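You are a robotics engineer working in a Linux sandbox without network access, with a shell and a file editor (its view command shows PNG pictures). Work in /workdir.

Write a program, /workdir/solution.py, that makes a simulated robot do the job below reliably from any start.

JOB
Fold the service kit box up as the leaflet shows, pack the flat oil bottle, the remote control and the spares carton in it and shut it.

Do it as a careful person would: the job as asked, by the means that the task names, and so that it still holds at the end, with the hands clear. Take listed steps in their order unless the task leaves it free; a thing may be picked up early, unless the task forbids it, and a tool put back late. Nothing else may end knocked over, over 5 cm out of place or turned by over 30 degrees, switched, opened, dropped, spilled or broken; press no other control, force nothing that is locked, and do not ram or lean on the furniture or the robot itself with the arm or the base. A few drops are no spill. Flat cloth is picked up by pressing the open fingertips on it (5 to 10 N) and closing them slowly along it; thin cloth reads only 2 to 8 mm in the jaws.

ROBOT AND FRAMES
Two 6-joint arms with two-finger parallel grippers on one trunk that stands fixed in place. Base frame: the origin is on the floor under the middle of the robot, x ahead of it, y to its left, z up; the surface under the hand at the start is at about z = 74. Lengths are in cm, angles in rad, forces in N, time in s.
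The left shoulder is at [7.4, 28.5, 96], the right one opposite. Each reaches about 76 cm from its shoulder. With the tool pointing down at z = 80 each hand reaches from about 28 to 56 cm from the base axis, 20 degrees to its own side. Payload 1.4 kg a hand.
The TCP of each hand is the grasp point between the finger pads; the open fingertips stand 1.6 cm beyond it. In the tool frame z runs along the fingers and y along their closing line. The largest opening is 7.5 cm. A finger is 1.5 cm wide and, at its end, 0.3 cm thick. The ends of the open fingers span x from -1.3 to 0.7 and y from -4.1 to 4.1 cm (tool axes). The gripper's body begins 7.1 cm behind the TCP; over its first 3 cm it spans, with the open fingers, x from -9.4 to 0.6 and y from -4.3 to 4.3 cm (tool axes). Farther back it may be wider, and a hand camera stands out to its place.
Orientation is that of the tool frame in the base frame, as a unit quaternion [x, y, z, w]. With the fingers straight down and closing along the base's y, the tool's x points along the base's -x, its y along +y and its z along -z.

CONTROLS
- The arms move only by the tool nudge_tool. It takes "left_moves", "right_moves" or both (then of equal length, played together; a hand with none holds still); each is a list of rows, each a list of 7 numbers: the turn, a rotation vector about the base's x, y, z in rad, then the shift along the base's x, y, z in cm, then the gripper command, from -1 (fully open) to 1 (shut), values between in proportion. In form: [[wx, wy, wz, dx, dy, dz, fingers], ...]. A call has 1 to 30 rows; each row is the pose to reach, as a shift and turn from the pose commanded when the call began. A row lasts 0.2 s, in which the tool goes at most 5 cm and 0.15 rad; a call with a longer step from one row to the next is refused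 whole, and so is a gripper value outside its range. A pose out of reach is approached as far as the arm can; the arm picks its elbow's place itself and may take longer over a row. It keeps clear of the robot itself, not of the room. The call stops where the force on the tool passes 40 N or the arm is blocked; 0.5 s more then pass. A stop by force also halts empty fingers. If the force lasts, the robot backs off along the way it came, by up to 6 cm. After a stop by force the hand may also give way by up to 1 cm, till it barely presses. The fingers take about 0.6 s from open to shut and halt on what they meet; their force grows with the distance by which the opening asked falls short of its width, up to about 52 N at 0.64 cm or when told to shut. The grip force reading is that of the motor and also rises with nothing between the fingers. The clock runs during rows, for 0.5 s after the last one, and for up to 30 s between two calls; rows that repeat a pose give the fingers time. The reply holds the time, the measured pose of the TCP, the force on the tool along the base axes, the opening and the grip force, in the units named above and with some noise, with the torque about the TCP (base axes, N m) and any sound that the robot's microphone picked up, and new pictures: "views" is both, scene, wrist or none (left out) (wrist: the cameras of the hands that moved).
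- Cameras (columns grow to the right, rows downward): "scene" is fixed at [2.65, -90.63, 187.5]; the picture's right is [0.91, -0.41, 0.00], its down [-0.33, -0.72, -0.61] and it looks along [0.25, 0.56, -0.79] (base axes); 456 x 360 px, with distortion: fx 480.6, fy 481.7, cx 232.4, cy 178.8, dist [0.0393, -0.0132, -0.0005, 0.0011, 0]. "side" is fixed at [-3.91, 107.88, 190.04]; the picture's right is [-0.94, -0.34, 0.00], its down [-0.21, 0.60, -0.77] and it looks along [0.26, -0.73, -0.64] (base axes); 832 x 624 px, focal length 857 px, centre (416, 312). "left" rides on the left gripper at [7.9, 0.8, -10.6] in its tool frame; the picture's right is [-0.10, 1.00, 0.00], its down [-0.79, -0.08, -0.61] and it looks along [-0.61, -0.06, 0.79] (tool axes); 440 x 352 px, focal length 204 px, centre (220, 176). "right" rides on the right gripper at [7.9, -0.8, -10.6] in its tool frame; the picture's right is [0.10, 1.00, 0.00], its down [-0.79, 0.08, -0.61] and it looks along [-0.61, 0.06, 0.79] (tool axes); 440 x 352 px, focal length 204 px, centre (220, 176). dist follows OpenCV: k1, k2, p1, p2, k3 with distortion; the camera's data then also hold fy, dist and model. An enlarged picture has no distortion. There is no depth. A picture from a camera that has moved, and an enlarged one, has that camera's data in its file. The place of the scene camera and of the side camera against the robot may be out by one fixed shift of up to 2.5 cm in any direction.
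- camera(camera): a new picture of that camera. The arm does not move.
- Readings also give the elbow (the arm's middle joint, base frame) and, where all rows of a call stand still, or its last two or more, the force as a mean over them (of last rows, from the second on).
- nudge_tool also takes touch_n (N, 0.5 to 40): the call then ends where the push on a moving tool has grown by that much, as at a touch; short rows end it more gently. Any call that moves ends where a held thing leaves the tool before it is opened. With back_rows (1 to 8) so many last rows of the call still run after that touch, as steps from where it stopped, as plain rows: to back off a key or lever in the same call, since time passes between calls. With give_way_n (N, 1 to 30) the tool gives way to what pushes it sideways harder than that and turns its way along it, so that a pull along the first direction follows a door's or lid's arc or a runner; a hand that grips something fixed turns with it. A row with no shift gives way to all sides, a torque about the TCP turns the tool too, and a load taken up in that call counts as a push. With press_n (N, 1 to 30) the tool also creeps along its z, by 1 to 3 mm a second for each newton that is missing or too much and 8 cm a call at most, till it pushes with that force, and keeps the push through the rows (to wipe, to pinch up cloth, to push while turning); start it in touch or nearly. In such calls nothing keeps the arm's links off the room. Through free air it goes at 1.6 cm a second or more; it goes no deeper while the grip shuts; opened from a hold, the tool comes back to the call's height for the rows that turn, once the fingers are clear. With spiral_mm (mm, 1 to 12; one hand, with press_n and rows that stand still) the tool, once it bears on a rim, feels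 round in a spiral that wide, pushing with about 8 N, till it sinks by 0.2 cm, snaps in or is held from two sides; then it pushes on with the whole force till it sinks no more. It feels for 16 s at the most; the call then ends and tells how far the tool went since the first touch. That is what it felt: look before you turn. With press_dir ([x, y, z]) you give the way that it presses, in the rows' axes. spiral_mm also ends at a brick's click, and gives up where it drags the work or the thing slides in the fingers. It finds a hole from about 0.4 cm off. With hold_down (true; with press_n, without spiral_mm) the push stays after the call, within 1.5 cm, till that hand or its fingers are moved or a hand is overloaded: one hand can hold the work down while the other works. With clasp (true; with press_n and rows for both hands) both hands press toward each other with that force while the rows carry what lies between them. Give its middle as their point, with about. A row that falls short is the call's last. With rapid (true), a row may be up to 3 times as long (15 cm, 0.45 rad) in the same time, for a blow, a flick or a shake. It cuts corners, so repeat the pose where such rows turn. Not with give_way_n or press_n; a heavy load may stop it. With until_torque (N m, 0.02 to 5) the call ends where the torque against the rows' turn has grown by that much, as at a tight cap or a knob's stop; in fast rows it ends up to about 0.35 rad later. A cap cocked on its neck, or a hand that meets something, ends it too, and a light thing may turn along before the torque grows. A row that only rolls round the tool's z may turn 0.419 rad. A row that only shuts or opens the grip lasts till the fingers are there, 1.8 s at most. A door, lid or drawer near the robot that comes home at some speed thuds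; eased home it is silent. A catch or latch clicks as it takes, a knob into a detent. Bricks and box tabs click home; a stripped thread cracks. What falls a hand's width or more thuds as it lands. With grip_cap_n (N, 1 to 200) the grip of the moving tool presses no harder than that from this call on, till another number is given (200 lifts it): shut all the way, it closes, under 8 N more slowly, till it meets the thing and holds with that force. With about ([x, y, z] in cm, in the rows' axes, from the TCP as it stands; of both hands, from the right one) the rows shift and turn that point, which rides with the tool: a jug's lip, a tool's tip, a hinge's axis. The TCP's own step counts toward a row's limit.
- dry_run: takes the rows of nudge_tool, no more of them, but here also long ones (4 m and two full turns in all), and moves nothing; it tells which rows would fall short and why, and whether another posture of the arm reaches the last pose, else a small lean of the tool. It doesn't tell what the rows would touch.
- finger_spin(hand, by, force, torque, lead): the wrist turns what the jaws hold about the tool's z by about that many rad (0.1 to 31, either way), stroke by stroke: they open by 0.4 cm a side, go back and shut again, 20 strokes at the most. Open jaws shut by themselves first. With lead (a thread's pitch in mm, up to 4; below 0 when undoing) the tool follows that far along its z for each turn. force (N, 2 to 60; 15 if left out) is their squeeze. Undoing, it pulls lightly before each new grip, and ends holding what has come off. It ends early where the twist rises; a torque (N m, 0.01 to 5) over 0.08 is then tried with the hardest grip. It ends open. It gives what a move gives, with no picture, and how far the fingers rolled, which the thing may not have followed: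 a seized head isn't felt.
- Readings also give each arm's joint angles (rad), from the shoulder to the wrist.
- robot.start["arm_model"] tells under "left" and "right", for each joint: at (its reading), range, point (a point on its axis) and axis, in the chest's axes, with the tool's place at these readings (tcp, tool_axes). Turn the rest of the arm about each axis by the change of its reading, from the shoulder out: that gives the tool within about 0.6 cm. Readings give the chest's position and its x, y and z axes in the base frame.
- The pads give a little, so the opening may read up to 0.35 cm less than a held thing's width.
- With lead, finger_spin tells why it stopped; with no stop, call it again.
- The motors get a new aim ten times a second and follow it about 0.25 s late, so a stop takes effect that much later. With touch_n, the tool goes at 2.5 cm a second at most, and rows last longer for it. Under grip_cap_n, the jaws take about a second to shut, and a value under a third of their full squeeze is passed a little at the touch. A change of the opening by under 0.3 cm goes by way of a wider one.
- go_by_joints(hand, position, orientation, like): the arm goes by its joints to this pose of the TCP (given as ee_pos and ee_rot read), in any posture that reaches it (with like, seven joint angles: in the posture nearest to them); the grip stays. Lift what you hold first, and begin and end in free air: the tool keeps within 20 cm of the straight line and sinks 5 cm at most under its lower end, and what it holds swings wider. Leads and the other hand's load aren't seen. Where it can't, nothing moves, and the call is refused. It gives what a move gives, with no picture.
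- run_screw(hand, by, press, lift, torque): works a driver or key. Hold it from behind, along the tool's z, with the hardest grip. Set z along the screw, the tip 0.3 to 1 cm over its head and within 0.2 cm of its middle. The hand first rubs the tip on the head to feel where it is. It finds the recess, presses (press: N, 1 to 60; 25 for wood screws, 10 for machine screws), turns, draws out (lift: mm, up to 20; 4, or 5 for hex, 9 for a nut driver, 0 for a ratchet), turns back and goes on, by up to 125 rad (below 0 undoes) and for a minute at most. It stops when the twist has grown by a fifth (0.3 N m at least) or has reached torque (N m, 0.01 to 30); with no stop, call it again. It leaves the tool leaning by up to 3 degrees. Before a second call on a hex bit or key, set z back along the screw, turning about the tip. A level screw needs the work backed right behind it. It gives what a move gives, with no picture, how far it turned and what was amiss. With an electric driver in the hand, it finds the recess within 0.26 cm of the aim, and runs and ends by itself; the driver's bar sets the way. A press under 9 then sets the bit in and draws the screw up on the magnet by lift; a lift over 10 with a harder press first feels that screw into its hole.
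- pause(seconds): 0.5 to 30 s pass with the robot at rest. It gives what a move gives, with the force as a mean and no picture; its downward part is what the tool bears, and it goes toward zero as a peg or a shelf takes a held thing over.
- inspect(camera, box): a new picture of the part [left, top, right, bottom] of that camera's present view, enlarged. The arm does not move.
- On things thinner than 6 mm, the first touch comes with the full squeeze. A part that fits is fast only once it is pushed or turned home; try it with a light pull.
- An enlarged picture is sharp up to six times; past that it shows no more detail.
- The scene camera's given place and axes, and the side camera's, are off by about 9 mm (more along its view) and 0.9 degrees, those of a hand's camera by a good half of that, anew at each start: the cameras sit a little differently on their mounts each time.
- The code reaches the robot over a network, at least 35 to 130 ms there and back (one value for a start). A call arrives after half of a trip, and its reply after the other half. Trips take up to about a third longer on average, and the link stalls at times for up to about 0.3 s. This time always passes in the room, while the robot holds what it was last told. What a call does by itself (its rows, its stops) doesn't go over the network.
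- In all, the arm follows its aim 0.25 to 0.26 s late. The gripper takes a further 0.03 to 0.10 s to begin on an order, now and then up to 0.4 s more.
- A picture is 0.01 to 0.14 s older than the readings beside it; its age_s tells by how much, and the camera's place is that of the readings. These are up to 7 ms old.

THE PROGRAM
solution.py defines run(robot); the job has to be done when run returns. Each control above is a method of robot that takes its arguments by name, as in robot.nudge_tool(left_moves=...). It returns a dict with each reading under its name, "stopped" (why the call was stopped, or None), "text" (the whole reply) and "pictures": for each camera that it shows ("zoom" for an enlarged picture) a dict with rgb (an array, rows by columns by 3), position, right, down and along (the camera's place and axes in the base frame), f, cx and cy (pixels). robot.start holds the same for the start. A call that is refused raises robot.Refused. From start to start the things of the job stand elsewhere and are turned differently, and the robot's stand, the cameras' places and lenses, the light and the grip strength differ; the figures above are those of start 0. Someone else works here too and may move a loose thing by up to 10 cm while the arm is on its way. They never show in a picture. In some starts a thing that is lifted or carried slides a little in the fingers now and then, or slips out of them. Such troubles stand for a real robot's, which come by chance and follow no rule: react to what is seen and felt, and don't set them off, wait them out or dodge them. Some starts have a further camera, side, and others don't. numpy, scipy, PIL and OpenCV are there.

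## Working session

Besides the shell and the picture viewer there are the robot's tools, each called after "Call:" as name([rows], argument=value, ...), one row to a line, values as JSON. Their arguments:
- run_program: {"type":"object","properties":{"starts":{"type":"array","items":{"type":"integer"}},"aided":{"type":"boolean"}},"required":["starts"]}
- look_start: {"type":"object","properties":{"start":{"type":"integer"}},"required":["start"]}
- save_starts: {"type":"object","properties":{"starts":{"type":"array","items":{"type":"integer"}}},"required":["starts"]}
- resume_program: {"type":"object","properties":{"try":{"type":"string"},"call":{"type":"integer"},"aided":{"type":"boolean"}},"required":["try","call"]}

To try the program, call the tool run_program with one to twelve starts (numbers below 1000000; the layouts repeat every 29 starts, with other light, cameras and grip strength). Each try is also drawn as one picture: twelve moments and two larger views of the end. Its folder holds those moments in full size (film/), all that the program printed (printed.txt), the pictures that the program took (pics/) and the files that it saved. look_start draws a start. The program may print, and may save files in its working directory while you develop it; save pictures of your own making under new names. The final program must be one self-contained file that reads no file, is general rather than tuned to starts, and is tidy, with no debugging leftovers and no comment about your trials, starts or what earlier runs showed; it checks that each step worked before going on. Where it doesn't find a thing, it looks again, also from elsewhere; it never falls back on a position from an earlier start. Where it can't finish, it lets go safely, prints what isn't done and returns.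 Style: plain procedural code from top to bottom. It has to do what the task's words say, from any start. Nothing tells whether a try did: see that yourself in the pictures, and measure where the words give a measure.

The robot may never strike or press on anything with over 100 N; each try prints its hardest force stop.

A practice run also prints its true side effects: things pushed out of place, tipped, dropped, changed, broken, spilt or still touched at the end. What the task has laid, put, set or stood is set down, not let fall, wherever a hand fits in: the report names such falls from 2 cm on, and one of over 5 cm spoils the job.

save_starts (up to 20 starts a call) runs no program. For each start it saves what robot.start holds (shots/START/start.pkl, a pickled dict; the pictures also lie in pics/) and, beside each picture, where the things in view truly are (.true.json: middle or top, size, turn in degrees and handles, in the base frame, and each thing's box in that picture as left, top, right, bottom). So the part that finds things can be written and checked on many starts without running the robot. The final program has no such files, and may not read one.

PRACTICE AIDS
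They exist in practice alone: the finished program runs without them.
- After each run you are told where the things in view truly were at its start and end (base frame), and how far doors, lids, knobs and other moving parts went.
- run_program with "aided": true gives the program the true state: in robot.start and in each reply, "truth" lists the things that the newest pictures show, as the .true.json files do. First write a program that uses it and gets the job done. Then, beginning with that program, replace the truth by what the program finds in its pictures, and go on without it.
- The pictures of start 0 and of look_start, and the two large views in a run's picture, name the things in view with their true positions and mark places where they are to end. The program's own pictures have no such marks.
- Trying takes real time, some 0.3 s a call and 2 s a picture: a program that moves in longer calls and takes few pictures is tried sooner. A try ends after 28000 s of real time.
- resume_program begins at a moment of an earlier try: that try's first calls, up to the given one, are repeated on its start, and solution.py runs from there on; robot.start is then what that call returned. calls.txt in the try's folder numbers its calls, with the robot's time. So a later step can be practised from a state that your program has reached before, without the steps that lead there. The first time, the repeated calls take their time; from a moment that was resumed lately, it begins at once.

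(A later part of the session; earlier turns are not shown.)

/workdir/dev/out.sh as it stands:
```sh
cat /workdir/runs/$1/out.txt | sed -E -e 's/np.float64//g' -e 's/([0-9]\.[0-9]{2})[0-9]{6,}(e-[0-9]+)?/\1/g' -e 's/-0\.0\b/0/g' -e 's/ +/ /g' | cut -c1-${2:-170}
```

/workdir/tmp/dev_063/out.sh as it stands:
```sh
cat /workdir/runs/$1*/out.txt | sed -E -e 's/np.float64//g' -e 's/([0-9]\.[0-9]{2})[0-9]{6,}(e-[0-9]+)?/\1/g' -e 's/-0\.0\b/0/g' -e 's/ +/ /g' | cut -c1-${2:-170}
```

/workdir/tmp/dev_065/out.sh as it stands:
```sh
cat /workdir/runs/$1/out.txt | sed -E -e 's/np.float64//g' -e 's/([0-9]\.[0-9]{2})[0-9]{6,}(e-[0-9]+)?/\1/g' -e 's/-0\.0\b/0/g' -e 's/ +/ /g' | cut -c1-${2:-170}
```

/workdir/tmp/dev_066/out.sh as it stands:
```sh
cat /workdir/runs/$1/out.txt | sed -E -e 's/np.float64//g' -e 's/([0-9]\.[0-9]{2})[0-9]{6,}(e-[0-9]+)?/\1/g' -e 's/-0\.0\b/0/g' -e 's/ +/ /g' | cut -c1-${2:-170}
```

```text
truly, parts that move: service kit box left back ear turns from 90 (shut) to 0 (open) degrees: 0 at the start, -27.9 to 152 on the way, 88.5 at the end; service kit box left lid wing turns from 90 (shut) to 0 (open) degrees: 0 at the start, 0 to 0.7 on the way, 0.7 at the end; service kit box left side turns from 90 (shut) to 0 (open) degrees: 0 at the start, 0 to 146.6 on the way, 87.1 at the end; service kit box back wall turns from 90 (shut) to 0 (open) degrees: -0 at the start, -0.7 to 23.5 on the way, 3.7 at the end; service kit box lid turns from 90 (shut) to 0 (open) degrees: 0 at the start, -8.6 to 3.9 on the way, -1.6 at the end; service kit box inner wall turns from 90 (shut) to 0 (open) degrees: -0 at the start, -0.4 to 127.6 on the way, 74.1 at the end; service kit box left front ear turns from 90 (shut) to 0 (open) degrees: -0 at the start, -27.9 to 150.2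 on the way, 87.7 at the end; service kit box wall top turns from 90 (shut) to 0 (open) degrees: -0 at the start, -3.3 to 98.2 on the way, 15 at the end
Trying again, because the right hand was stopped while pushing.
Trying again, because the box is not to be made out.
Stopped because roll front did not work. Not done: folding the box, packing it, shutting it.

start 117: the program ran to its end; ended at 1554 s after 613 calls; force stops 1, the hardest at 40 N; side effects: none; picture: runs/069_start117/film.png
truly, at the start (base frame, cm): service kit box middle [47.8, 7.6, 74.1], turned 152.0 degrees; flat oil bottle middle [37.1, -31.6, 75.0], turned -77.0 degrees; service kit box inside top [47.7, 7.5, 74.3], turned 152.0 degrees; remote control middle [54.3, -29.3, 74.8], turned 152.0 degrees; spares carton middle [39.7, 40.6, 75.0], turned -98.0 degrees; service kit box right side middle [36.7, 13.4, 74.1], turned to 0.0 degrees (shut 90.0, open 0.0); service kit box right back ear middle [31.8, 4.1, 74.1], turned to 0.0 degrees (shut 90.0, open 0.0); service kit box right front ear middle [41.7, 23.0, 74.1], turned to -0.0 degrees (shut 90.0, open 0.0); service kit box right lid wing middle [27.9, -5.6, 74.1], turned to 0.0 degrees (shut 90.0, open 0.0); service kit box back wall middle [42.9, -1.8, 74.1], turned to -0.0 degrees (shut 90.0, open 0.0); service kit box lid middle [38.3, -10.7, 74.1], turned to 0.0 degrees (shut 90.0, open 0.0); service kit box lid flap middle [33.8, -19.2, 74.1], turned to 0.0 degrees (shut 90.0, open 0.0); service kit box front wall middle [52.7, 17.0, 74.1], turned to -0.0 degrees (shut 90.0, open 0.0); service kit box wall top middle [54.0, 19.4, 74.1], turned to -0.0 degrees (shut 90.0, open 0.0); service kit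 box inner wall middle [55.2, 21.8, 74.1], turned to 0.0 degrees (shut 90.0, open 0.0); service kit box left lid wing middle [48.4, -16.3, 74.1], turned to 0.0 degrees (shut 90.0, open 0.0)
truly, at the end (base frame, cm): service kit box middle [39.2, 11.5, 74.1], turned 178.0 degrees; flat oil bottle middle [45.0, 11.2, 75.3], turned -2.0 degrees; remote control middle [33.3, 11.4, 75.1], turned 177.0 degrees; spares carton middle [39.5, 9.1, 75.3], turned 179.0 degrees; service kit box wall top middle [39.5, 19.4, 79.0], turned to 79.9 degrees (shut 90.0, open 0.0); service kit box front wall middle [39.5, 19.7, 76.6], turned to 89.5 degrees (shut 90.0, open 0.0); service kit box right front ear middle [32.3, 19.6, 76.6], turned to 89.6 degrees (shut 90.0, open 0.0); service kit box inner wall middle [39.5, 19.0, 76.7], turned to 99.2 degrees (shut 90.0, open 0.0); service kit box lid flap middle [39.5, 18.5, 77.0], turned to 87.2 degrees (shut 90.0, open 0.0); red lead middle [31.0, 51.7, 74.3]; service kit box left front ear middle [46.7, 19.1, 76.6], turned to 89.6 degrees (shut 90.0, open 0.0); service kit box lid middle [39.2, 10.8, 78.9], turned to 92.5 degrees (shut 90.0, open 0.0); service kit box right lid wing middle [29.6, 11.4, 77.1], turned to 92.0 degrees (shut 90.0, open 0.0); service kit box right side middle [29.1, 11.9, 76.6], turned to 89.7 degrees (shut 90.0, open 0.0); service kit box left lid wing middle [48.8, 10.8, 77.1], turned to 93.5 degrees (shut 90.0, open 0.0); brown lead middle [40.0, 61.2, 74.3]
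truly, parts that move: service kit box right side turns from 90 (shut) to 0 (open) degrees: 0 at the start, 0 to 148.2 on the way, 89.7 at the end; service kit box right back ear turns from 90 (shut) to 0 (open) degrees: 0 at the start, -34.3 to 156.9 on the way, 90.7 at the end; service kit box right front ear turns from 90 (shut) to 0 (open) degrees: -0 at the start, -34.3 to 149.5 on the way, 89.6 at the end; service kit box right lid wing turns from 90 (shut) to 0 (open) degrees: 0 at the start, 0 to 154.3 on the way, 92 at the end; service kit box back wall turns from 90 (shut) to 0 (open) degrees: -0 at the start, -1 to 90.6 on the way, 87.5 at the end; service kit box lid turns from 90 (shut) to 0 (open) degrees: 0 at the start, -0.3 to 92.5 on the way, 92.5 at the end; service kit box lid flap turns from 90 (shut) to 0 (open) degrees: 0 at the start, 0 to 128.4 on the way, 87.2 at the end; service kit box front wall turns from 90 (shut) to 0 (open) degrees: -0 at the start, -0.2 to 90.6 on the way, 89.5 at the end
The box is folded, packed and shut.

start 118: the program ran to its end; ended at 1520 s after 672 calls; force stops 1, the hardest at 40 N; side effects: none; picture: runs/069_start118/film.png
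truly, at the start (base frame, cm): service kit box middle [40.8, -7.7, 74.1], turned -23.0 degrees; flat oil bottle middle [50.7, -31.5, 75.0], turned -105.0 degrees; service kit box inside top [40.9, -7.6, 74.3], turned -23.0 degrees; remote control middle [65.4, -14.6, 74.8], turned 118.0 degrees; spares carton middle [32.8, 39.2, 75.0], turned -15.0 degrees; service kit box front wall middle [36.8, -17.5, 74.1], turned to 0.0 degrees (shut 90.0, open 0.0); service kit box left back ear middle [33.3, 6.8, 74.1], turned to 0.0 degrees (shut 90.0, open 0.0); service kit box wall top middle [35.7, -20.0, 74.1], turned to 0.0 degrees (shut 90.0, open 0.0); service kit box inner wall middle [34.7, -22.5, 74.1], turned to 0.0 degrees (shut 90.0, open 0.0); service kit box left lid wing middle [38.3, 16.0, 74.1], turned to 0.0 degrees (shut 90.0, open 0.0); service kit box left front ear middle [25.1, -12.8, 74.1], turned to 0.0 degrees (shut 90.0, open 0.0); service kit box left side middle [29.2, -2.9, 74.1], turned to 0.0 degrees (shut 90.0, open 0.0); service kit box right front ear middle [48.3, -22.5, 74.1], turned to 0.0 degrees (shut 90.0, open 0.0); service kit box back wall middle [44.9, 2.0, 74.1], turned to -0.0 degrees (shut 90.0, open 0.0); service kit box lid middle [48.8, 11.3, 74.1], turned to -0.0 degrees (shut 90.0, open 0.0); service kit box right side middle [52.4, -12.6, 74.1], turned to 0.0 degrees (shut 90.0, open 0.0)
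truly, at the end (base frame, cm): service kit box middle [37.2, -6.6, 74.1], turned 9.0 degrees; flat oil bottle middle [53.0, -32.3, 75.0], turned -113.0 degrees; service kit box inside top [37.2, -6.5, 74.3], turned 9.0 degrees; remote control middle [65.4, -14.6, 74.8], turned 118.0 degrees; spares carton middle [32.8, 39.2, 75.0], turned -15.0 degrees; service kit box inner wall middle [39.0, -17.6, 80.5], turned to 38.5 degrees (shut 90.0, open 0.0); service kit box lid flap middle [32.6, 23.1, 76.7], turned to 0.7 degrees (shut 90.0, open 0.0); service kit box wall top middle [39.0, -18.1, 77.9], turned to 20.9 degrees (shut 90.0, open 0.0); service kit box front wall middle [38.8, -16.3, 75.9], turned to 46.1 degrees (shut 90.0, open 0.0); service kit box lid middle [34.1, 13.7, 75.6], turned to -1.5 degrees (shut 90.0, open 0.0); service kit box right front ear middle [45.8, -13.4, 76.8], turned to 85.3 degrees (shut 90.0, open 0.0); service kit box left front ear middle [31.2, -15.5, 76.7], turned to 90.2 degrees (shut 90.0, open 0.0); service kit box right lid wing middle [45.4, 15.8, 75.7], turned to 0.8 degrees (shut 90.0, open 0.0); service kit box left lid wing middle [22.6, 12.2, 75.7], turned to 0.0 degrees (shut 90.0, open 0.0); service kit box back wall middle [35.6, 3.8, 74.5], turned to 7.7 degrees (shut 90.0, open 0.0); service kit box right back ear middle [43.6, 2.2, 76.7], turned to 91.1 degrees (shut 90.0, open 0.0)
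truly, parts that move: service kit box front wall turns from 90 (shut) to 0 (open) degrees: 0 at the start, -0.2 to 90.7 on the way, 46.1 at the end; service kit box left back ear turns from 90 (shut) to 0 (open) degrees: 0 at the start, -32.7 to 153.9 on the way, 89.1 at the end; service kit box wall top turns from 90 (shut) to 0 (open) degrees: 0 at the start, -5.6 to 98.5 on the way, 20.9 at the end; service kit box inner wall turns from 90 (shut) to 0 (open) degrees: 0 at the start, 0 to 127.8 on the way, 38.5 at the end; service kit box left lid wing turns from 90 (shut) to 0 (open) degrees: 0 at the start, 0 to 0.1 on the way, 0 at the end; service kit box left front ear turns from 90 (shut) to 0 (open) degrees: 0 at the start, -32.7 to 153.6 on the way, 90.2 at the end; service kit box left side turns from 90 (shut) to 0 (open) degrees: 0 at the start, 0 to 147.8 on the way, 87.9 at the end; service kit box right front ear turns from 90 (shut) to 0 (open) degrees: 0 at the start, -22.9 to 145.2 on the way, 85.3 at the end
Trying again, because the right hand was stopped while pushing.
Trying again, because the box is not to be made out.
Trying again, because the right hand lost its touch.
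Stopped because roll front did not work. Not done: folding the box, packing it, shutting it.

start 120: the program ran to its end; ended at 1787 s after 707 calls; force stops 1, the hardest at 40 N; side effects: none; picture: runs/069_start120/film.png
truly, at the start (base frame, cm): service kit box middle [46.8, 1.0, 74.1], turned -4.0 degrees; flat oil bottle middle [44.3, -25.2, 75.0], turned 159.0 degrees; service kit box inside top [46.8, 1.2, 74.3], turned -4.0 degrees; remote control middle [76.1, -19.7, 74.8], turned -80.0 degrees; spares carton middle [48.8, 39.9, 75.0], turned -19.0 degrees; service kit box left front ear middle [33.6, -8.9, 74.1], turned to -0.0 degrees (shut 90.0, open 0.0); service kit box inner wall middle [45.9, -14.9, 74.1], turned to -0.0 degrees (shut 90.0, open 0.0); service kit box wall top middle [46.0, -12.2, 74.1], turned to -0.0 degrees (shut 90.0, open 0.0); service kit box front wall middle [46.2, -9.5, 74.1], turned to -0.0 degrees (shut 90.0, open 0.0); service kit box left back ear middle [35.0, 12.3, 74.1], turned to 0.0 degrees (shut 90.0, open 0.0); service kit box left lid wing middle [36.6, 22.7, 74.1], turned to 0.0 degrees (shut 90.0, open 0.0); service kit box left side middle [34.3, 1.8, 74.1], turned to 0.0 degrees (shut 90.0, open 0.0); service kit box back wall middle [47.5, 11.6, 74.1], turned to -0.0 degrees (shut 90.0, open 0.0); service kit box lid middle [48.1, 21.6, 74.1], turned to 0.0 degrees (shut 90.0, open 0.0); service kit box right front ear middle [58.7, -10.4, 74.1], turned to -0.0 degrees (shut 90.0, open 0.0); service kit box lid flap middle [48.7, 31.2, 74.1], turned to 0.0 degrees (shut 90.0, open 0.0)
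truly, at the end (base frame, cm): service kit box middle [42.8, -12.3, 74.1], turned -1.0 degrees; flat oil bottle middle [36.7, -13.1, 75.3], turned 178.0 degrees; service kit box inside top [42.8, -12.1, 74.3], turned -1.0 degrees; remote control middle [48.6, -12.3, 75.1], turned 0.0 degrees; spares carton middle [42.8, -8.4, 75.3], turned 178.0 degrees; service kit box wall top middle [42.7, -20.1, 79.0], turned to 80.9 degrees (shut 90.0, open 0.0); service kit box left front ear middle [35.5, -20.0, 76.6], turned to 89.6 degrees (shut 90.0, open 0.0); service kit box front wall middle [42.7, -20.4, 76.6], turned to 89.5 degrees (shut 90.0, open 0.0); service kit box inner wall middle [42.7, -19.7, 76.7], turned to 98.1 degrees (shut 90.0, open 0.0); service kit box lid flap middle [42.7, -19.3, 77.0], turned to 87.1 degrees (shut 90.0, open 0.0); service kit box right front ear middle [50.0, -20.2, 76.6], turned to 89.6 degrees (shut 90.0, open 0.0); red lead middle [41.0, 56.7, 74.3]; service kit box left lid wing middle [33.3, -11.7, 77.1], turned to 95.5 degrees (shut 90.0, open 0.0); service kit box left side middle [32.7, -12.1, 76.6], turned to 89.9 degrees (shut 90.0, open 0.0); service kit box lid middle [42.9, -11.6, 79.0], turned to 92.5 degrees (shut 90.0, open 0.0); service kit box right lid wing middle [52.3, -12.0, 77.1], turned to 98.8 degrees (shut 90.0, open 0.0)
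truly, parts that move: service kit box left front ear turns from 90 (shut) to 0 (open) degrees: -0 at the start, -54.9 to 147.8 on the way, 89.6 at the end; service kit box inner wall turns from 90 (shut) to 0 (open) degrees: -0 at the start, -0 to 112.4 on the way, 98.1 at the end; service kit box wall top turns from 90 (shut) to 0 (open) degrees: -0 at the start, -0.3 to 98.2 on the way, 80.9 at the end; service kit box front wall turns from 90 (shut) to 0 (open) degrees: -0 at the start, -0.2 to 90.7 on the way, 89.5 at the end; service kit box left back ear turns from 90 (shut) to 0 (open) degrees: 0 at the start, -54.8 to 153.2 on the way, 89.4 at the end; service kit box left lid wing turns from 90 (shut) to 0 (open) degrees: 0 at the start, 0 to 159.9 on the way, 95.5 at the end; service kit box left side turns from 90 (shut) to 0 (open) degrees: 0 at the start, 0 to 153.9 on the way, 89.9 at the end; service kit box back wall turns from 90 (shut) to 0 (open) degrees: -0 at the start, -1.2 to 90.5 on the way, 87.4 at the end
Trying again, because the two hands cannot reach the work together.
Trying again, because the remote control is out of reach.
The box is folded, packed and shut.

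start 126: the program ran to its end; ended at 1831 s after 724 calls; force stops 0; side effects: none; picture: runs/069_start126/film.png
truly, at the start (base frame, cm): service kit box middle [45.5, -19.4, 74.1], turned -30.0 degrees; flat oil bottle middle [43.0, -46.3, 75.0], turned 85.0 degrees; service kit box inside top [45.6, -19.3, 74.3], turned -30.0 degrees; remote control middle [64.0, -44.0, 74.8], turned 3.0 degrees; spares carton middle [52.6, 27.1, 75.0], turned -137.0 degrees; service kit box left back ear middle [39.9, -4.0, 74.1], turned to 0.0 degrees (shut 90.0, open 0.0); service kit box left side middle [34.7, -13.1, 74.1], turned to 0.0 degrees (shut 90.0, open 0.0); service kit box left front ear middle [29.3, -22.4, 74.1], turned to -0.0 degrees (shut 90.0, open 0.0); service kit box inner wall middle [37.5, -33.3, 74.1], turned to -0.0 degrees (shut 90.0, open 0.0); service kit box wall top middle [38.9, -30.9, 74.1], turned to -0.0 degrees (shut 90.0, open 0.0); service kit box left lid wing middle [46.0, 4.5, 74.1], turned to 0.0 degrees (shut 90.0, open 0.0); service kit box front wall middle [40.2, -28.6, 74.1], turned to -0.0 degrees (shut 90.0, open 0.0); service kit box back wall middle [50.8, -10.3, 74.1], turned to -0.0 degrees (shut 90.0, open 0.0); service kit box right front ear middle [51.0, -35.0, 74.1], turned to -0.0 degrees (shut 90.0, open 0.0); service kit box lid middle [55.9, -1.5, 74.1], turned to 0.0 degrees (shut 90.0, open 0.0); service kit box right side middle [56.4, -25.7, 74.1], turned to 0.0 degrees (shut 90.0, open 0.0)
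truly, at the end (base frame, cm): service kit box middle [37.9, -7.4, 74.1], turned 5.0 degrees; service kit box inside top [37.9, -7.2, 74.3], turned 5.0 degrees; remote control middle [43.5, -7.0, 75.1], turned -175.0 degrees; spares carton middle [37.5, -3.5, 75.3], turned -176.0 degrees; red lead middle [36.0, 36.7, 74.3]; red plug middle [33.6, 47.3, 74.6], turned 0.0 degrees; red plug middle [38.4, 47.3, 74.6], turned 0.0 degrees; service kit box wall top middle [38.6, -15.2, 79.0], turned to 79.7 degrees (shut 90.0, open 0.0); brown lead middle [45.0, 46.2, 74.3]; service kit box left front ear middle [31.4, -15.9, 76.6], turned to 89.6 degrees (shut 90.0, open 0.0); service kit box front wall middle [38.6, -15.6, 76.6], turned to 89.5 degrees (shut 90.0, open 0.0); service kit box inner wall middle [38.6, -14.8, 76.7], turned to 99.4 degrees (shut 90.0, open 0.0); service kit box lid flap middle [38.5, -14.4, 76.6], turned to 85.9 degrees (shut 90.0, open 0.0); service kit box right front ear middle [45.8, -14.6, 76.6], turned to 89.6 degrees (shut 90.0, open 0.0); brown plug middle [42.6, 56.8, 74.6], turned 0.0 degrees; brown plug middle [47.4, 56.8, 74.6], turned 0.0 degrees
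truly, parts that move: service kit box left back ear turns from 90 (shut) to 0 (open) degrees: 0 at the start, -39.2 to 152 on the way, 89.4 at the end; service kit box left side turns from 90 (shut) to 0 (open) degrees: 0 at the start, 0 to 149.4 on the way, 89.5 at the end; service kit box left front ear turns from 90 (shut) to 0 (open) degrees: -0 at the start, -39.2 to 152.4 on the way, 89.6 at the end; service kit box inner wall turns from 90 (shut) to 0 (open) degrees: -0 at the start, -0 to 110.9 on the way, 99.4 at the end; service kit box wall top turns from 90 (shut) to 0 (open) degrees: -0 at the start, -0 to 98.2 on the way, 79.7 at the end; service kit box left lid wing turns from 90 (shut) to 0 (open) degrees: 0 at the start, 0 to 162.5 on the way, 96.6 at the end; service kit box front wall turns from 90 (shut) to 0 (open) degrees: -0 at the start, -0.2 to 90.6 on the way, 89.5 at the end; service kit box back wall turns from 90 (shut) to 0 (open) degrees: -0 at the start, -0.6 to 90.5 on the way, 87.5 at the end
The box is folded, packed and shut.

start 128: the program ran to its end; ended at 1808 s after 711 calls; force stops 3, the hardest at 40 N; side effects: none; picture: runs/069_start128/film.png
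truly, at the start (base frame, cm): service kit box middle [39.0, -18.1, 74.1], turned -34.0 degrees; flat oil bottle middle [25.2, -40.1, 75.0], turned 148.0 degrees; service kit box inside top [39.0, -17.9, 74.3], turned -34.0 degrees; remote control middle [58.5, -38.9, 74.8], turned -55.0 degrees; spares carton middle [56.5, 19.2, 75.0], turned 0.0 degrees; service kit box left back ear middle [34.5, -2.3, 74.1], turned to 0.0 degrees (shut 90.0, open 0.0); service kit box left side middle [28.6, -11.0, 74.1], turned to 0.0 degrees (shut 90.0, open 0.0); service kit box wall top middle [31.5, -29.1, 74.1], turned to -0.0 degrees (shut 90.0, open 0.0); service kit box inner wall middle [30.0, -31.3, 74.1], turned to -0.0 degrees (shut 90.0, open 0.0); service kit box front wall middle [33.0, -26.8, 74.1], turned to -0.0 degrees (shut 90.0, open 0.0); service kit box left lid wing middle [41.2, 5.8, 74.1], turned to 0.0 degrees (shut 90.0, open 0.0); service kit box left front ear middle [22.5, -19.9, 74.1], turned to -0.0 degrees (shut 90.0, open 0.0); service kit box back wall middle [44.9, -9.3, 74.1], turned to -0.0 degrees (shut 90.0, open 0.0); service kit box right front ear middle [43.3, -34.0, 74.1], turned to -0.0 degrees (shut 90.0, open 0.0); service kit box lid middle [50.5, -1.0, 74.1], turned to 0.0 degrees (shut 90.0, open 0.0); service kit box right side middle [49.4, -25.1, 74.1], turned to 0.0 degrees (shut 90.0, open 0.0)
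truly, at the end (base frame, cm): service kit box middle [38.2, -8.1, 74.1], turned 2.0 degrees; flat oil bottle middle [32.4, -8.3, 75.3], turned 2.0 degrees; service kit box inside top [38.2, -8.0, 74.3], turned 2.0 degrees; remote control middle [43.7, -8.0, 75.1], turned 2.0 degrees; spares carton middle [38.0, -4.1, 75.3], turned -179.0 degrees; red lead middle [26.0, 41.7, 74.3]; brown lead middle [35.0, 51.2, 74.3]; red plug middle [28.4, 52.3, 74.6], turned 0.0 degrees; service kit box wall top middle [38.5, -16.0, 79.0], turned to 79.8 degrees (shut 90.0, open 0.0); red plug middle [23.6, 52.3, 74.6], turned 0.0 degrees; service kit box left front ear middle [31.2, -16.2, 76.6], turned to 89.6 degrees (shut 90.0, open 0.0); service kit box front wall middle [38.5, -16.3, 76.6], turned to 89.5 degrees (shut 90.0, open 0.0); service kit box inner wall middle [38.5, -15.6, 76.7], turned to 99.2 degrees (shut 90.0, open 0.0); service kit box lid flap middle [38.5, -15.2, 76.6], turned to 86.1 degrees (shut 90.0, open 0.0); service kit box right front ear middle [45.7, -15.7, 76.6], turned to 89.6 degrees (shut 90.0, open 0.0); brown plug middle [32.6, 61.8, 74.6], turned 0.0 degrees
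truly, parts that move: service kit box left back ear turns from 90 (shut) to 0 (open) degrees: 0 at the start, -31.1 to 152.9 on the way, 89.4 at the end; service kit box left side turns from 90 (shut) to 0 (open) degrees: 0 at the start, 0 to 147.4 on the way, 89.5 at the end; service kit box wall top turns from 90 (shut) to 0 (open) degrees: -0 at the start, -0 to 98.2 on the way, 79.8 at the end; service kit box inner wall turns from 90 (shut) to 0 (open) degrees: -0 at the start, -0 to 111 on the way, 99.2 at the end; service kit box front wall turns from 90 (shut) to 0 (open) degrees: -0 at the start, -0.2 to 90.6 on the way, 89.5 at the end; service kit box left lid wing turns from 90 (shut) to 0 (open) degrees: 0 at the start, 0 to 157.9 on the way, 92.6 at the end; service kit box left front ear turns from 90 (shut) to 0 (open) degrees: -0 at the start, -31.1 to 151.9 on the way, 89.6 at the end; service kit box back wall turns from 90 (shut) to 0 (open) degrees: -0 at the start, -1.1 to 90.5 on the way, 87.8 at the end
Trying again, because a finger came down on the oil bottle.
The box is folded, packed and shut.

start 131: the program ran to its end; ended at 1786 s after 733 calls; force stops 1, the hardest at 40 N; side effects: none; picture: runs/069_start131/film.png
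truly, at the start (base frame, cm): service kit box middle [47.0, -3.3, 74.1], turned 10.0 degrees; flat oil bottle middle [45.6, -27.2, 75.0], turned 63.0 degrees; service kit box inside top [46.9, -3.1, 74.3], turned 10.0 degrees; remote control middle [63.9, -25.0, 74.8], turned -162.0 degrees; spares carton middle [72.3, 28.3, 75.0], turned -117.0 degrees; service kit box left back ear middle [32.8, 4.8, 74.1], turned to 0.0 degrees (shut 90.0, open 0.0); service kit box left lid wing middle [31.9, 15.3, 74.1], turned to 0.0 degrees (shut 90.0, open 0.0); service kit box back wall middle [45.1, 7.1, 74.1], turned to -0.0 degrees (shut 90.0, open 0.0); service kit box left side middle [34.6, -5.5, 74.1], turned to 0.0 degrees (shut 90.0, open 0.0); service kit box lid middle [43.3, 17.0, 74.1], turned to -0.0 degrees (shut 90.0, open 0.0); service kit box lid flap middle [41.6, 26.5, 74.1], turned to 0.0 degrees (shut 90.0, open 0.0); service kit box left front ear middle [36.5, -16.1, 74.1], turned to -0.0 degrees (shut 90.0, open 0.0); service kit box right back ear middle [57.4, 9.3, 74.1], turned to 0.0 degrees (shut 90.0, open 0.0); service kit box right lid wing middle [54.6, 19.4, 74.1], turned to 0.0 degrees (shut 90.0, open 0.0); service kit box front wall middle [48.8, -13.7, 74.1], turned to -0.0 degrees (shut 90.0, open 0.0); service kit box right side middle [59.3, -1.1, 74.1], turned to 0.0 degrees (shut 90.0, open 0.0)
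truly, at the end (base frame, cm): service kit box middle [43.4, -11.5, 74.1], turned 1.0 degrees; remote control middle [49.1, -11.7, 75.1], turned 1.0 degrees; spares carton middle [43.3, -7.9, 75.3], turned -179.0 degrees; service kit box wall top middle [43.5, -19.4, 79.0], turned to 79.9 degrees (shut 90.0, open 0.0); service kit box left front ear middle [36.3, -19.4, 76.5], turned to 89.6 degrees (shut 90.0, open 0.0); service kit box front wall middle [43.5, -19.7, 76.6], turned to 89.5 degrees (shut 90.0, open 0.0); service kit box inner wall middle [43.5, -19.0, 76.7], turned to 99.1 degrees (shut 90.0, open 0.0); service kit box lid flap middle [43.5, -18.5, 76.8], turned to 86.4 degrees (shut 90.0, open 0.0); service kit box right front ear middle [50.7, -19.3, 76.5], turned to 89.6 degrees (shut 90.0, open 0.0); red lead middle [41.0, 56.7, 74.3]; service kit box left side middle [33.2, -11.6, 76.6], turned to 90.1 degrees (shut 90.0, open 0.0); service kit box left lid wing middle [33.8, -11.2, 77.0], turned to 92.4 degrees (shut 90.0, open 0.0); service kit box lid middle [43.4, -10.8, 78.8], turned to 93.3 degrees (shut 90.0, open 0.0); service kit box right lid wing middle [52.9, -11.0, 77.0], turned to 96.1 degrees (shut 90.0, open 0.0); service kit box right side middle [53.5, -11.4, 76.6], turned to 90.3 degrees (shut 90.0, open 0.0); service kit box left back ear middle [35.9, -3.8, 76.5], turned to 89.4 degrees (shut 90.0, open 0.0)
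truly, parts that move: service kit box left back ear turns from 90 (shut) to 0 (open) degrees: 0 at the start, -29.3 to 147.6 on the way, 89.4 at the end; service kit box left lid wing turns from 90 (shut) to 0 (open) degrees: 0 at the start, 0 to 157.1 on the way, 92.4 at the end; service kit box back wall turns from 90 (shut) to 0 (open) degrees: -0 at the start, -1.1 to 90.5 on the way, 87.4 at the end; service kit box left side turns from 90 (shut) to 0 (open) degrees: 0 at the start, 0 to 147.1 on the way, 90.1 at the end; service kit box lid turns from 90 (shut) to 0 (open) degrees: -0 at the start, -0.4 to 93.3 on the way, 93.3 at the end; service kit box lid flap turns from 90 (shut) to 0 (open) degrees: 0 at the start, 0 to 120.6 on the way, 86.4 at the end; service kit box left front ear turns from 90 (shut) to 0 (open) degrees: -0 at the start, -29.3 to 149.2 on the way, 89.6 at the end; service kit box right back ear turns from 90 (shut) to 0 (open) degrees: 0 at the start, -28.9 to 150.3 on the way, 89.4 at the end
Trying again, because the remote control is out of reach.
Trying again, because the two hands cannot reach the work together.
Trying again, because the right hand was stopped while pushing.
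The box is folded, packed and shut.

start 137: the program ran to its end; ended at 1571 s after 610 calls; force stops 1, the hardest at 40 N; side effects: none; picture: runs/069_start137/film.png
truly, at the start (base frame, cm): service kit box middle [51.2, -11.6, 74.1], turned 32.0 degrees; flat oil bottle middle [44.4, -39.0, 75.0], turned -172.0 degrees; service kit box inside top [51.1, -11.5, 74.3], turned 32.0 degrees; remote control middle [69.2, -38.4, 74.8], turned -81.0 degrees; spares carton middle [49.0, 27.9, 75.0], turned 100.0 degrees; service kit box left lid wing middle [30.3, 0.0, 74.1], turned to 0.0 degrees (shut 90.0, open 0.0); service kit box lid flap middle [35.1, 14.0, 74.1], turned to 0.0 degrees (shut 90.0, open 0.0); service kit box lid middle [40.2, 5.9, 74.1], turned to -0.0 degrees (shut 90.0, open 0.0); service kit box left side middle [40.5, -18.3, 74.1], turned to 0.0 degrees (shut 90.0, open 0.0); service kit box left back ear middle [35.0, -9.3, 74.1], turned to 0.0 degrees (shut 90.0, open 0.0); service kit box left front ear middle [46.2, -27.4, 74.1], turned to -0.0 degrees (shut 90.0, open 0.0); service kit box back wall middle [45.6, -2.6, 74.1], turned to -0.0 degrees (shut 90.0, open 0.0); service kit box right lid wing middle [49.9, 12.3, 74.1], turned to 0.0 degrees (shut 90.0, open 0.0); service kit box front wall middle [56.8, -20.6, 74.1], turned to -0.0 degrees (shut 90.0, open 0.0); service kit box right back ear middle [56.2, 4.0, 74.1], turned to 0.0 degrees (shut 90.0, open 0.0); service kit box wall top middle [58.2, -22.9, 74.1], turned to -0.0 degrees (shut 90.0, open 0.0)
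truly, at the end (base frame, cm): service kit box middle [45.8, -11.4, 74.1], turned 0.0 degrees; flat oil bottle middle [40.2, -12.0, 75.3], turned 2.0 degrees; service kit box inside top [45.8, -11.2, 74.3], turned 0.0 degrees; remote control middle [51.6, -11.6, 75.1], turned 0.0 degrees; spares carton middle [45.4, -7.6, 75.3], turned -1.0 degrees; red lead middle [41.0, 41.7, 74.3]; service kit box left front ear middle [38.5, -19.2, 76.6], turned to 89.6 degrees (shut 90.0, open 0.0); service kit box wall top middle [45.8, -19.3, 79.0], turned to 79.8 degrees (shut 90.0, open 0.0); red plug middle [38.6, 52.3, 74.6], turned 0.0 degrees; service kit box front wall middle [45.8, -19.6, 76.6], turned to 89.5 degrees (shut 90.0, open 0.0); service kit box inner wall middle [45.8, -18.9, 76.7], turned to 99.2 degrees (shut 90.0, open 0.0); red plug middle [43.4, 52.3, 74.6], turned 0.0 degrees; service kit box lid flap middle [45.8, -18.4, 76.7], turned to 86.1 degrees (shut 90.0, open 0.0); brown lead middle [50.0, 51.2, 74.3]; service kit box right front ear middle [53.0, -19.3, 76.6], turned to 89.6 degrees (shut 90.0, open 0.0); service kit box left side middle [35.6, -11.4, 76.6], turned to 90.0 degrees (shut 90.0, open 0.0)
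truly, parts that move: service kit box left lid wing turns from 90 (shut) to 0 (open) degrees: 0 at the start, 0 to 159.2 on the way, 95.2 at the end; service kit box lid flap turns from 90 (shut) to 0 (open) degrees: 0 at the start, 0 to 124.8 on the way, 86.1 at the end; service kit box lid turns from 90 (shut) to 0 (open) degrees: -0 at the start, -0.6 to 93.6 on the way, 93.6 at the end; service kit box left side turns from 90 (shut) to 0 (open) degrees: 0 at the start, 0 to 158.6 on the way, 90 at the end; service kit box left back ear turns from 90 (shut) to 0 (open) degrees: 0 at the start, -71.3 to 150.6 on the way, 89.4 at the end; service kit box left front ear turns from 90 (shut) to 0 (open) degrees: -0 at the start, -71.3 to 153.9 on the way, 89.6 at the end; service kit box back wall turns from 90 (shut) to 0 (open) degrees: -0 at the start, -1.1 to 90.5 on the way, 87.5 at the end; service kit box right lid wing turns from 90 (shut) to 0 (open) degrees: 0 at the start, 0 to 172 on the way, 102.8 at the end
Trying again, because the remote control is out of reach.
The box is folded, packed and shut.

start 140: the program ran to its end; ended at 1713 s after 670 calls; force stops 0; side effects: none; picture: runs/069_start140/film.png
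truly, at the start (base frame, cm): service kit box middle [46.2, -6.3, 74.1], turned -14.0 degrees; flat oil bottle middle [50.8, -44.7, 75.0], turned -162.0 degrees; service kit box inside top [46.3, -6.1, 74.3], turned -14.0 degrees; remote control middle [49.3, -32.3, 74.8], turned -111.0 degrees; spares carton middle [52.9, 37.3, 75.0], turned 112.0 degrees; service kit box left side middle [34.0, -3.3, 74.1], turned to 0.0 degrees (shut 90.0, open 0.0); service kit box left back ear middle [36.5, 6.9, 74.1], turned to 0.0 degrees (shut 90.0, open 0.0); service kit box inner wall middle [42.5, -21.8, 74.1], turned to 0.0 degrees (shut 90.0, open 0.0); service kit box wall top middle [43.1, -19.2, 74.1], turned to -0.0 degrees (shut 90.0, open 0.0); service kit box left front ear middle [31.5, -13.7, 74.1], turned to -0.0 degrees (shut 90.0, open 0.0); service kit box front wall middle [43.7, -16.5, 74.1], turned to -0.0 degrees (shut 90.0, open 0.0); service kit box left lid wing middle [39.9, 16.8, 74.1], turned to 0.0 degrees (shut 90.0, open 0.0); service kit box back wall middle [48.7, 4.0, 74.1], turned to -0.0 degrees (shut 90.0, open 0.0); service kit box right front ear middle [55.9, -19.6, 74.1], turned to -0.0 degrees (shut 90.0, open 0.0); service kit box lid middle [51.1, 13.8, 74.1], turned to 0.0 degrees (shut 90.0, open 0.0); service kit box right side middle [58.4, -9.2, 74.1], turned to 0.0 degrees (shut 90.0, open 0.0)
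truly, at the end (base frame, cm): service kit box middle [39.9, -10.4, 74.1], turned -5.0 degrees; flat oil bottle middle [33.6, -10.5, 75.3], turned -5.0 degrees; service kit box inside top [39.9, -10.2, 74.3], turned -5.0 degrees; remote control middle [45.5, -10.8, 75.1], turned -5.0 degrees; spares carton middle [39.8, -6.8, 75.3], turned -5.0 degrees; red lead middle [36.0, 46.7, 74.3]; service kit box wall top middle [39.2, -18.2, 79.0], turned to 79.6 degrees (shut 90.0, open 0.0); service kit box left front ear middle [32.0, -17.6, 76.6], turned to 89.6 degrees (shut 90.0, open 0.0); service kit box front wall middle [39.2, -18.5, 76.6], turned to 89.5 degrees (shut 90.0, open 0.0); service kit box inner wall middle [39.2, -17.8, 76.7], turned to 99.4 degrees (shut 90.0, open 0.0); service kit box lid flap middle [39.3, -17.4, 77.0], turned to 87.0 degrees (shut 90.0, open 0.0); red plug middle [33.6, 57.3, 74.6], turned 0.0 degrees; red plug middle [38.4, 57.3, 74.6], turned 0.0 degrees; service kit box right front ear middle [46.4, -18.8, 76.6], turned to 89.6 degrees (shut 90.0, open 0.0); brown lead middle [45.0, 56.2, 74.3]; service kit box lid middle [39.9, -9.7, 78.9], turned to 92.7 degrees (shut 90.0, open 0.0)
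truly, parts that move: service kit box left side turns from 90 (shut) to 0 (open) degrees: 0 at the start, 0 to 145.6 on the way, 89.2 at the end; service kit box left back ear turns from 90 (shut) to 0 (open) degrees: 0 at the start, -26.3 to 154.6 on the way, 89.6 at the end; service kit box inner wall turns from 90 (shut) to 0 (open) degrees: 0 at the start, -1.5 to 112.2 on the way, 99.4 at the end; service kit box wall top turns from 90 (shut) to 0 (open) degrees: -0 at the start, -0 to 97.5 on the way, 79.6 at the end; service kit box left front ear turns from 90 (shut) to 0 (open) degrees: -0 at the start, -26.3 to 148.9 on the way, 89.6 at the end; service kit box front wall turns from 90 (shut) to 0 (open) degrees: -0 at the start, -0.2 to 90.6 on the way, 89.5 at the end; service kit box left lid wing turns from 90 (shut) to 0 (open) degrees: 0 at the start, 0 to 157.2 on the way, 93.6 at the end; service kit box back wall turns from 90 (shut) to 0 (open) degrees: -0 at the start, -0.5 to 90.5 on the way, 87.4 at the end
Trying again, because the right hand did not get through.
Trying again, because the right hand did not get through.
Trying again, because the right hand did not get through.
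Trying again, because the left hand lost its touch.
The box is folded, packed and shut.

start 142: the program ran to its end; ended at 1342 s after 580 calls; force stops 0; side effects: none; picture: runs/069_start142/film.png
truly, at the start (base frame, cm): service kit box middle [52.7, 5.4, 74.1], turned 33.0 degrees; flat oil bottle middle [48.0, -24.1, 75.0], turned 152.0 degrees; service kit box inside top [52.6, 5.6, 74.3], turned 33.0 degrees; remote control middle [60.8, -22.4, 74.8], turned 107.0 degrees; spares carton middle [71.5, 45.0, 75.0], turned 120.0 degrees; service kit box left lid wing middle [31.7, 16.7, 74.1], turned to 0.0 degrees (shut 90.0, open 0.0); service kit box left back ear middle [36.5, 7.4, 74.1], turned to 0.0 degrees (shut 90.0, open 0.0); service kit box lid middle [41.5, 22.7, 74.1], turned to -0.0 degrees (shut 90.0, open 0.0); service kit box left side middle [42.2, -1.4, 74.1], turned to 0.0 degrees (shut 90.0, open 0.0); service kit box back wall middle [47.0, 14.3, 74.1], turned to -0.0 degrees (shut 90.0, open 0.0); service kit box lid flap middle [36.3, 30.8, 74.1], turned to 0.0 degrees (shut 90.0, open 0.0); service kit box left front ear middle [48.1, -10.4, 74.1], turned to -0.0 degrees (shut 90.0, open 0.0); service kit box right lid wing middle [51.0, 29.3, 74.1], turned to 0.0 degrees (shut 90.0, open 0.0); service kit box right back ear middle [57.5, 21.1, 74.1], turned to 0.0 degrees (shut 90.0, open 0.0)
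truly, at the end (base frame, cm): service kit box middle [41.4, -10.9, 74.2], turned 2.0 degrees; flat oil bottle middle [43.5, -40.3, 75.0], turned 91.0 degrees; service kit box inside top [41.4, -10.8, 74.3], turned 2.0 degrees; remote control middle [41.7, -48.1, 74.8], turned 89.0 degrees; spares carton middle [71.5, 45.0, 75.0], turned 120.0 degrees; service kit box wall top middle [41.7, -18.8, 79.0], turned to 80.4 degrees (shut 90.0, open 0.0); service kit box lid flap middle [40.2, 19.3, 74.2], turned to 0.2 degrees (shut 90.0, open 0.0); service kit box front wall middle [41.7, -19.1, 76.6], turned to 89.5 degrees (shut 90.0, open 0.0); service kit box inner wall middle [41.7, -18.4, 76.7], turned to 98.7 degrees (shut 90.0, open 0.0); service kit box left front ear middle [34.4, -19.0, 76.6], turned to 89.6 degrees (shut 90.0, open 0.0); service kit box right front ear middle [48.9, -18.5, 76.6], turned to 89.6 degrees (shut 90.0, open 0.0); service kit box lid middle [40.6, 9.7, 74.1], turned to 0.1 degrees (shut 90.0, open 0.0); service kit box right lid wing middle [52.1, 10.4, 74.2], turned to 0.1 degrees (shut 90.0, open 0.0); service kit box left lid wing middle [29.1, 9.6, 74.2], turned to 0.2 degrees (shut 90.0, open 0.0); service kit box left side middle [31.2, -11.3, 76.6], turned to 89.9 degrees (shut 90.0, open 0.0); service kit box right side middle [51.5, -10.6, 76.6], turned to 89.6 degrees (shut 90.0, open 0.0)
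truly, parts that move: service kit box left lid wing turns from 90 (shut) to 0 (open) degrees: 0 at the start, 0 to 0.3 on the way, 0.2 at the end; service kit box left back ear turns from 90 (shut) to 0 (open) degrees: 0 at the start, -69.5 to 155.2 on the way, 91 at the end; service kit box lid turns from 90 (shut) to 0 (open) degrees: -0 at the start, -0.5 to 0.2 on the way, 0.1 at the end; service kit box left side turns from 90 (shut) to 0 (open) degrees: 0 at the start, 0 to 158.1 on the way, 89.9 at the end; service kit box back wall turns from 90 (shut) to 0 (open) degrees: -0 at the start, -1.2 to 0.6 on the way, -0.1 at the end; service kit box lid flap turns from 90 (shut) to 0 (open) degrees: 0 at the start, 0 to 0.3 on the way, 0.2 at the end; service kit box left front ear turns from 90 (shut) to 0 (open) degrees: -0 at the start, -69.5 to 155.2 on the way, 89.6 at the end; service kit box right lid wing turns from 90 (shut) to 0 (open) degrees: 0 at the start, -0.5 to 0.2 on the way, 0.1 at the end
Trying again, because the left hand cannot reach [53.3 13.4 73.9].
Trying again, because the left hand cannot reach [53.9 13.2 74. ].
Trying again, because the left hand cannot reach [52.5 14.4 73.9].
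Trying again, because no hand can reach the work.
Trying again, because the left hand cannot reach [53.6 12.9 73.9].
Trying again, because the left hand cannot reach [52.4 14.5 73.8].
Trying again, because no hand can reach the work.
Trying again, because the left hand cannot reach [53.4 12.8 74. ].
Stopped because fold panel wing+ did not work. Not done: folding the box, packing it, shutting it.
```

```bash
cd /workdir; for n in 94 118; do echo "=== $n"; sh dev/out.sh 069_start$n 190 | awk '/\] roll/{c++} c==1' | head -30; done; echo === 131; sh dev/out.sh 069_start131 190 | grep -B14 "stopped while" | head -20
```

```text
=== 94
[327] roll right (0, 0, -1) hold (1.74, 0.0, 7.0, 0.03, -0.04)
[330] L 0.0,7.0,0.3 miss -0.4,-0.1,0.2 tilt 2,-2 w 0.0 46N f 0,0,-22 F 0,0,24 
[332] R 0.0,-16.8,5.9 miss -0.1,-0.1,0.2 tilt 0,25 w 2.0 0N f 0,0,0 F -0,1,-0 
[333] R 0.0,-13.5,5.9 miss 0.0,-0.2,0.2 tilt 0,25 w 2.0 0N f 0,0,0 F 2,-2,0 front=47
[334] R 0,-10.0,7.7 miss -0.1,0.2,-0.1 tilt -0,22 w 3.17 0N f 0,2,-1 F -1,-1,-1 front=74 top=13 inner=5 ear+=88
[335] R 0,-7.1,8.1 miss -0.1,0.4,0.2 tilt 0,16 w 5.54 0N f 0,3,-1 F -0,-2,-1 front=90 top=18 inner=8 ear+=90 ear-=90
[336] R 0.0,-5.8,7.9 miss -0.1,0.2,0 tilt -0,15 w 5.53 0N f 0,4,-4 F -2,-4,3 front=91 top=30 inner=14
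[337] R 0.0,-4.5,6.6 miss 0.1,0.0,-0.4 tilt 0,15 w 5.54 0N f 0,3,-7 F 1,-2,4 front=90 top=59 inner=15
[338] R 0.0,-4.2,5.1 miss 0.2,-0.2,-0.7 tilt 1,14 w 5.55 0N f 0,2,-7 F -0,-2,4 top=88 side+=89 side-=89
[339] R 0,-4.4,3.6 miss 0.1,0.1,-0.1 tilt 1,15 w 4.04 1N f -0,1,-6 F 0,-1,5 front=91 top=98 inner=16 side+=90 ear+=93 side-=90 ear-=93
[340] STOP stopped in row 3 (right hand): the held thing left the tool; the commanded pose is now the measured one
[341] STOP stopped in row 2 (right hand): the held thing left the tool; the commanded pose is now the measured one
[343] STOP stopped in row 2 (right hand): the held thing left the tool; the commanded pose is now the measured one
[345] STOP stopped in row 2 (right hand): the held thing left the tool; the commanded pose is now the measured one
[347] STOP stopped in row 2 (right hand): the held thing left the tool; the commanded pose is now the measured one
[349] STOP stopped in row 2 (right hand): the held thing left the tool; the commanded pose is now the measured one
[349] TROUBLE the right hand was stopped while pushing
[360] SEEN t=883 [0.67 0.71] [ 37.87 -11.15 -0.01] err [-0.16 -0.16 -0.01] front=52/49 top=58/23 inner=11/66 WRONG top inner
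=== 118
[321] roll right (0, 0, -1) hold (1.73, 0.0, 7.0, 0.03, -0.04)
[324] L 0.0,7.0,0.3 miss 0.0,-0.2,0.3 tilt 2,-2 w 0.0 42N f 0,0,-22 F -0,0,23 
[326] R 0.0,-17.0,5.7 miss 0,0,0.2 tilt 0,25 w 2.01 0N f 0,0,0 F 0,0,1 box [38.0, -10.5, 74.1] 1.0 t0
[327] R 0.0,-13.7,5.7 miss 0.0,-0.1,0.2 tilt 0,25 w 2.01 0N f 0,0,0 F 2,-0,-0 front=48
[328] R 0.0,-10.2,7.7 miss 0,0.1,-0.1 tilt 0,22 w 2.79 0N f 0,2,-1 F -1,0,-2 front=73 top=12 inner=4 side+=85 ear+=87
[329] R 0.0,-7.3,8.1 miss 0.1,0.3,0.3 tilt 0,16 w 5.47 0N f 0,3,-1 F 0,-1,-1 front=90 top=16 inner=6 ear+=91
[330] R 0,-5.8,7.9 miss 0.2,-0.1,0.1 tilt 1,15 w 5.47 0N f 0,4,-5 F 0,-4,5 front=91 top=28 inner=13 ear-=91
[331] R 0,-4.5,6.6 miss 0.4,-0.1,-0.4 tilt 1,15 w 5.47 0N f -0,3,-7 F 2,-1,3 top=63 inner=14 side+=86 ear+=95 ear-=92
[332] R 0.0,-4.2,5.1 miss 0.4,-0.3,-0.3 tilt 1,14 w 5.51 0N f -0,2,-8 F 2,-1,5 top=86 side+=89 side-=89
[333] R 0,-4.4,3.6 miss 0.2,0.1,0.0 tilt 1,15 w 4.01 1N f -1,2,-7 F 1,-2,7 front=90 top=98 inner=16 side+=90 ear+=91 side-=90 ear-=91
[334] STOP stopped in row 3 (right hand): the held thing left the tool; the commanded pose is now the measured one
[336] R 0,-4.9,2.7 miss -0.1,0.2,0.1 tilt 0,12 w 3.37 5N f -1,3,-7 F -1,-4,8 inner=34 ear+=90 ear-=90 box [37.9, -10.5, 74.1] 1.0 t0
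[337] STOP stopped in row 2 (right hand): the held thing left the tool; the commanded pose is now the measured one
[339] STOP stopped in row 2 (right hand): the held thing left the tool; the commanded pose is now the measured one
[341] STOP stopped in row 2 (right hand): the held thing left the tool; the commanded pose is now the measured one
[343] STOP stopped in row 2 (right hand): the held thing left the tool; the commanded pose is now the measured one
[345] STOP stopped in row 2 (right hand): the held thing left the tool; the commanded pose is now the measured one
[345] TROUBLE the right hand was stopped while pushing
[346] STOP stopped in row 2 (right hand): the held thing left the tool; the commanded pose is now the measured one
[357] SEEN t=893 [0.67 0.72] [ 37.71 -10.99 -0.01] err [-0.1 -0.02 -0. ] front=52/47 top=57/29 inner=26/73 WRONG top inner
=== 131
[661] tuck (0, 0, -1, 35)
[662] R 0,-9.3,16.2 miss -0.1,0.0,-0.2 tilt -0,35 w 3.56 0N f 0,0,0 F 1,-1,-1 back=90 lid=54
[663] R 0,-7.1,12.2 miss -0.2,0.3,-0.3 tilt -0,35 w 3.56 0N f 0,2,-3 F 0,0,2 lid=56 flap=76
[664] post (0.05, -0.9, -0.25) (0.36, 0.36) [-0.13 -0.22 -0.97]
[667] L 0.0,8.9,0.1 miss 0.2,-0.3,0.2 tilt -7,-13 w 0.0 41N f -0,-4,-20 F 2,2,22 lid=57 rear+=90 rear-=90 box [43.3, -11.8, 74.1] 1.0 t0
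[668] R 0,-7.0,11.1 miss -0.4,0.5,-0.3 tilt -1,26 w 3.57 1N f -0,3,-3 F -3,-3,1 back=86 lid=62 flap=87 rear+=89 rear-=89
[669] R 0,-6.7,9.8 miss -0.2,0.3,0.0 tilt -1,26 w 3.57 0N f 0,3,-2 F -1,-3,2 lid=66 flap=96
[670] R 0,-6.4,8.8 miss -0.1,0.3,0 tilt -1,26 w 3.58 2N f 0,4,-2 F -0,-3,3 lid=69 flap=108
[671] R 0,-6.3,7.8 miss -0.2,0.2,0.1 tilt -0,26 w 3.63 3N f 0,3,-2 F 0,-3,2 lid=72 flap=114
[672] STOP stopped in row 3 (right hand): the held thing left the tool; the commanded pose is now the measured one
[674] STOP stopped in row 2 (right hand): the held thing left the tool; the commanded pose is now the measured one
[676] STOP stopped in row 2 (right hand): the held thing left the tool; the commanded pose is now the measured one
[678] STOP stopped in row 2 (right hand): the held thing left the tool; the commanded pose is now the measured one
[680] STOP stopped in row 2 (right hand): the held thing left the tool; the commanded pose is now the measured one
[680] TROUBLE the right hand was stopped while pushing
```

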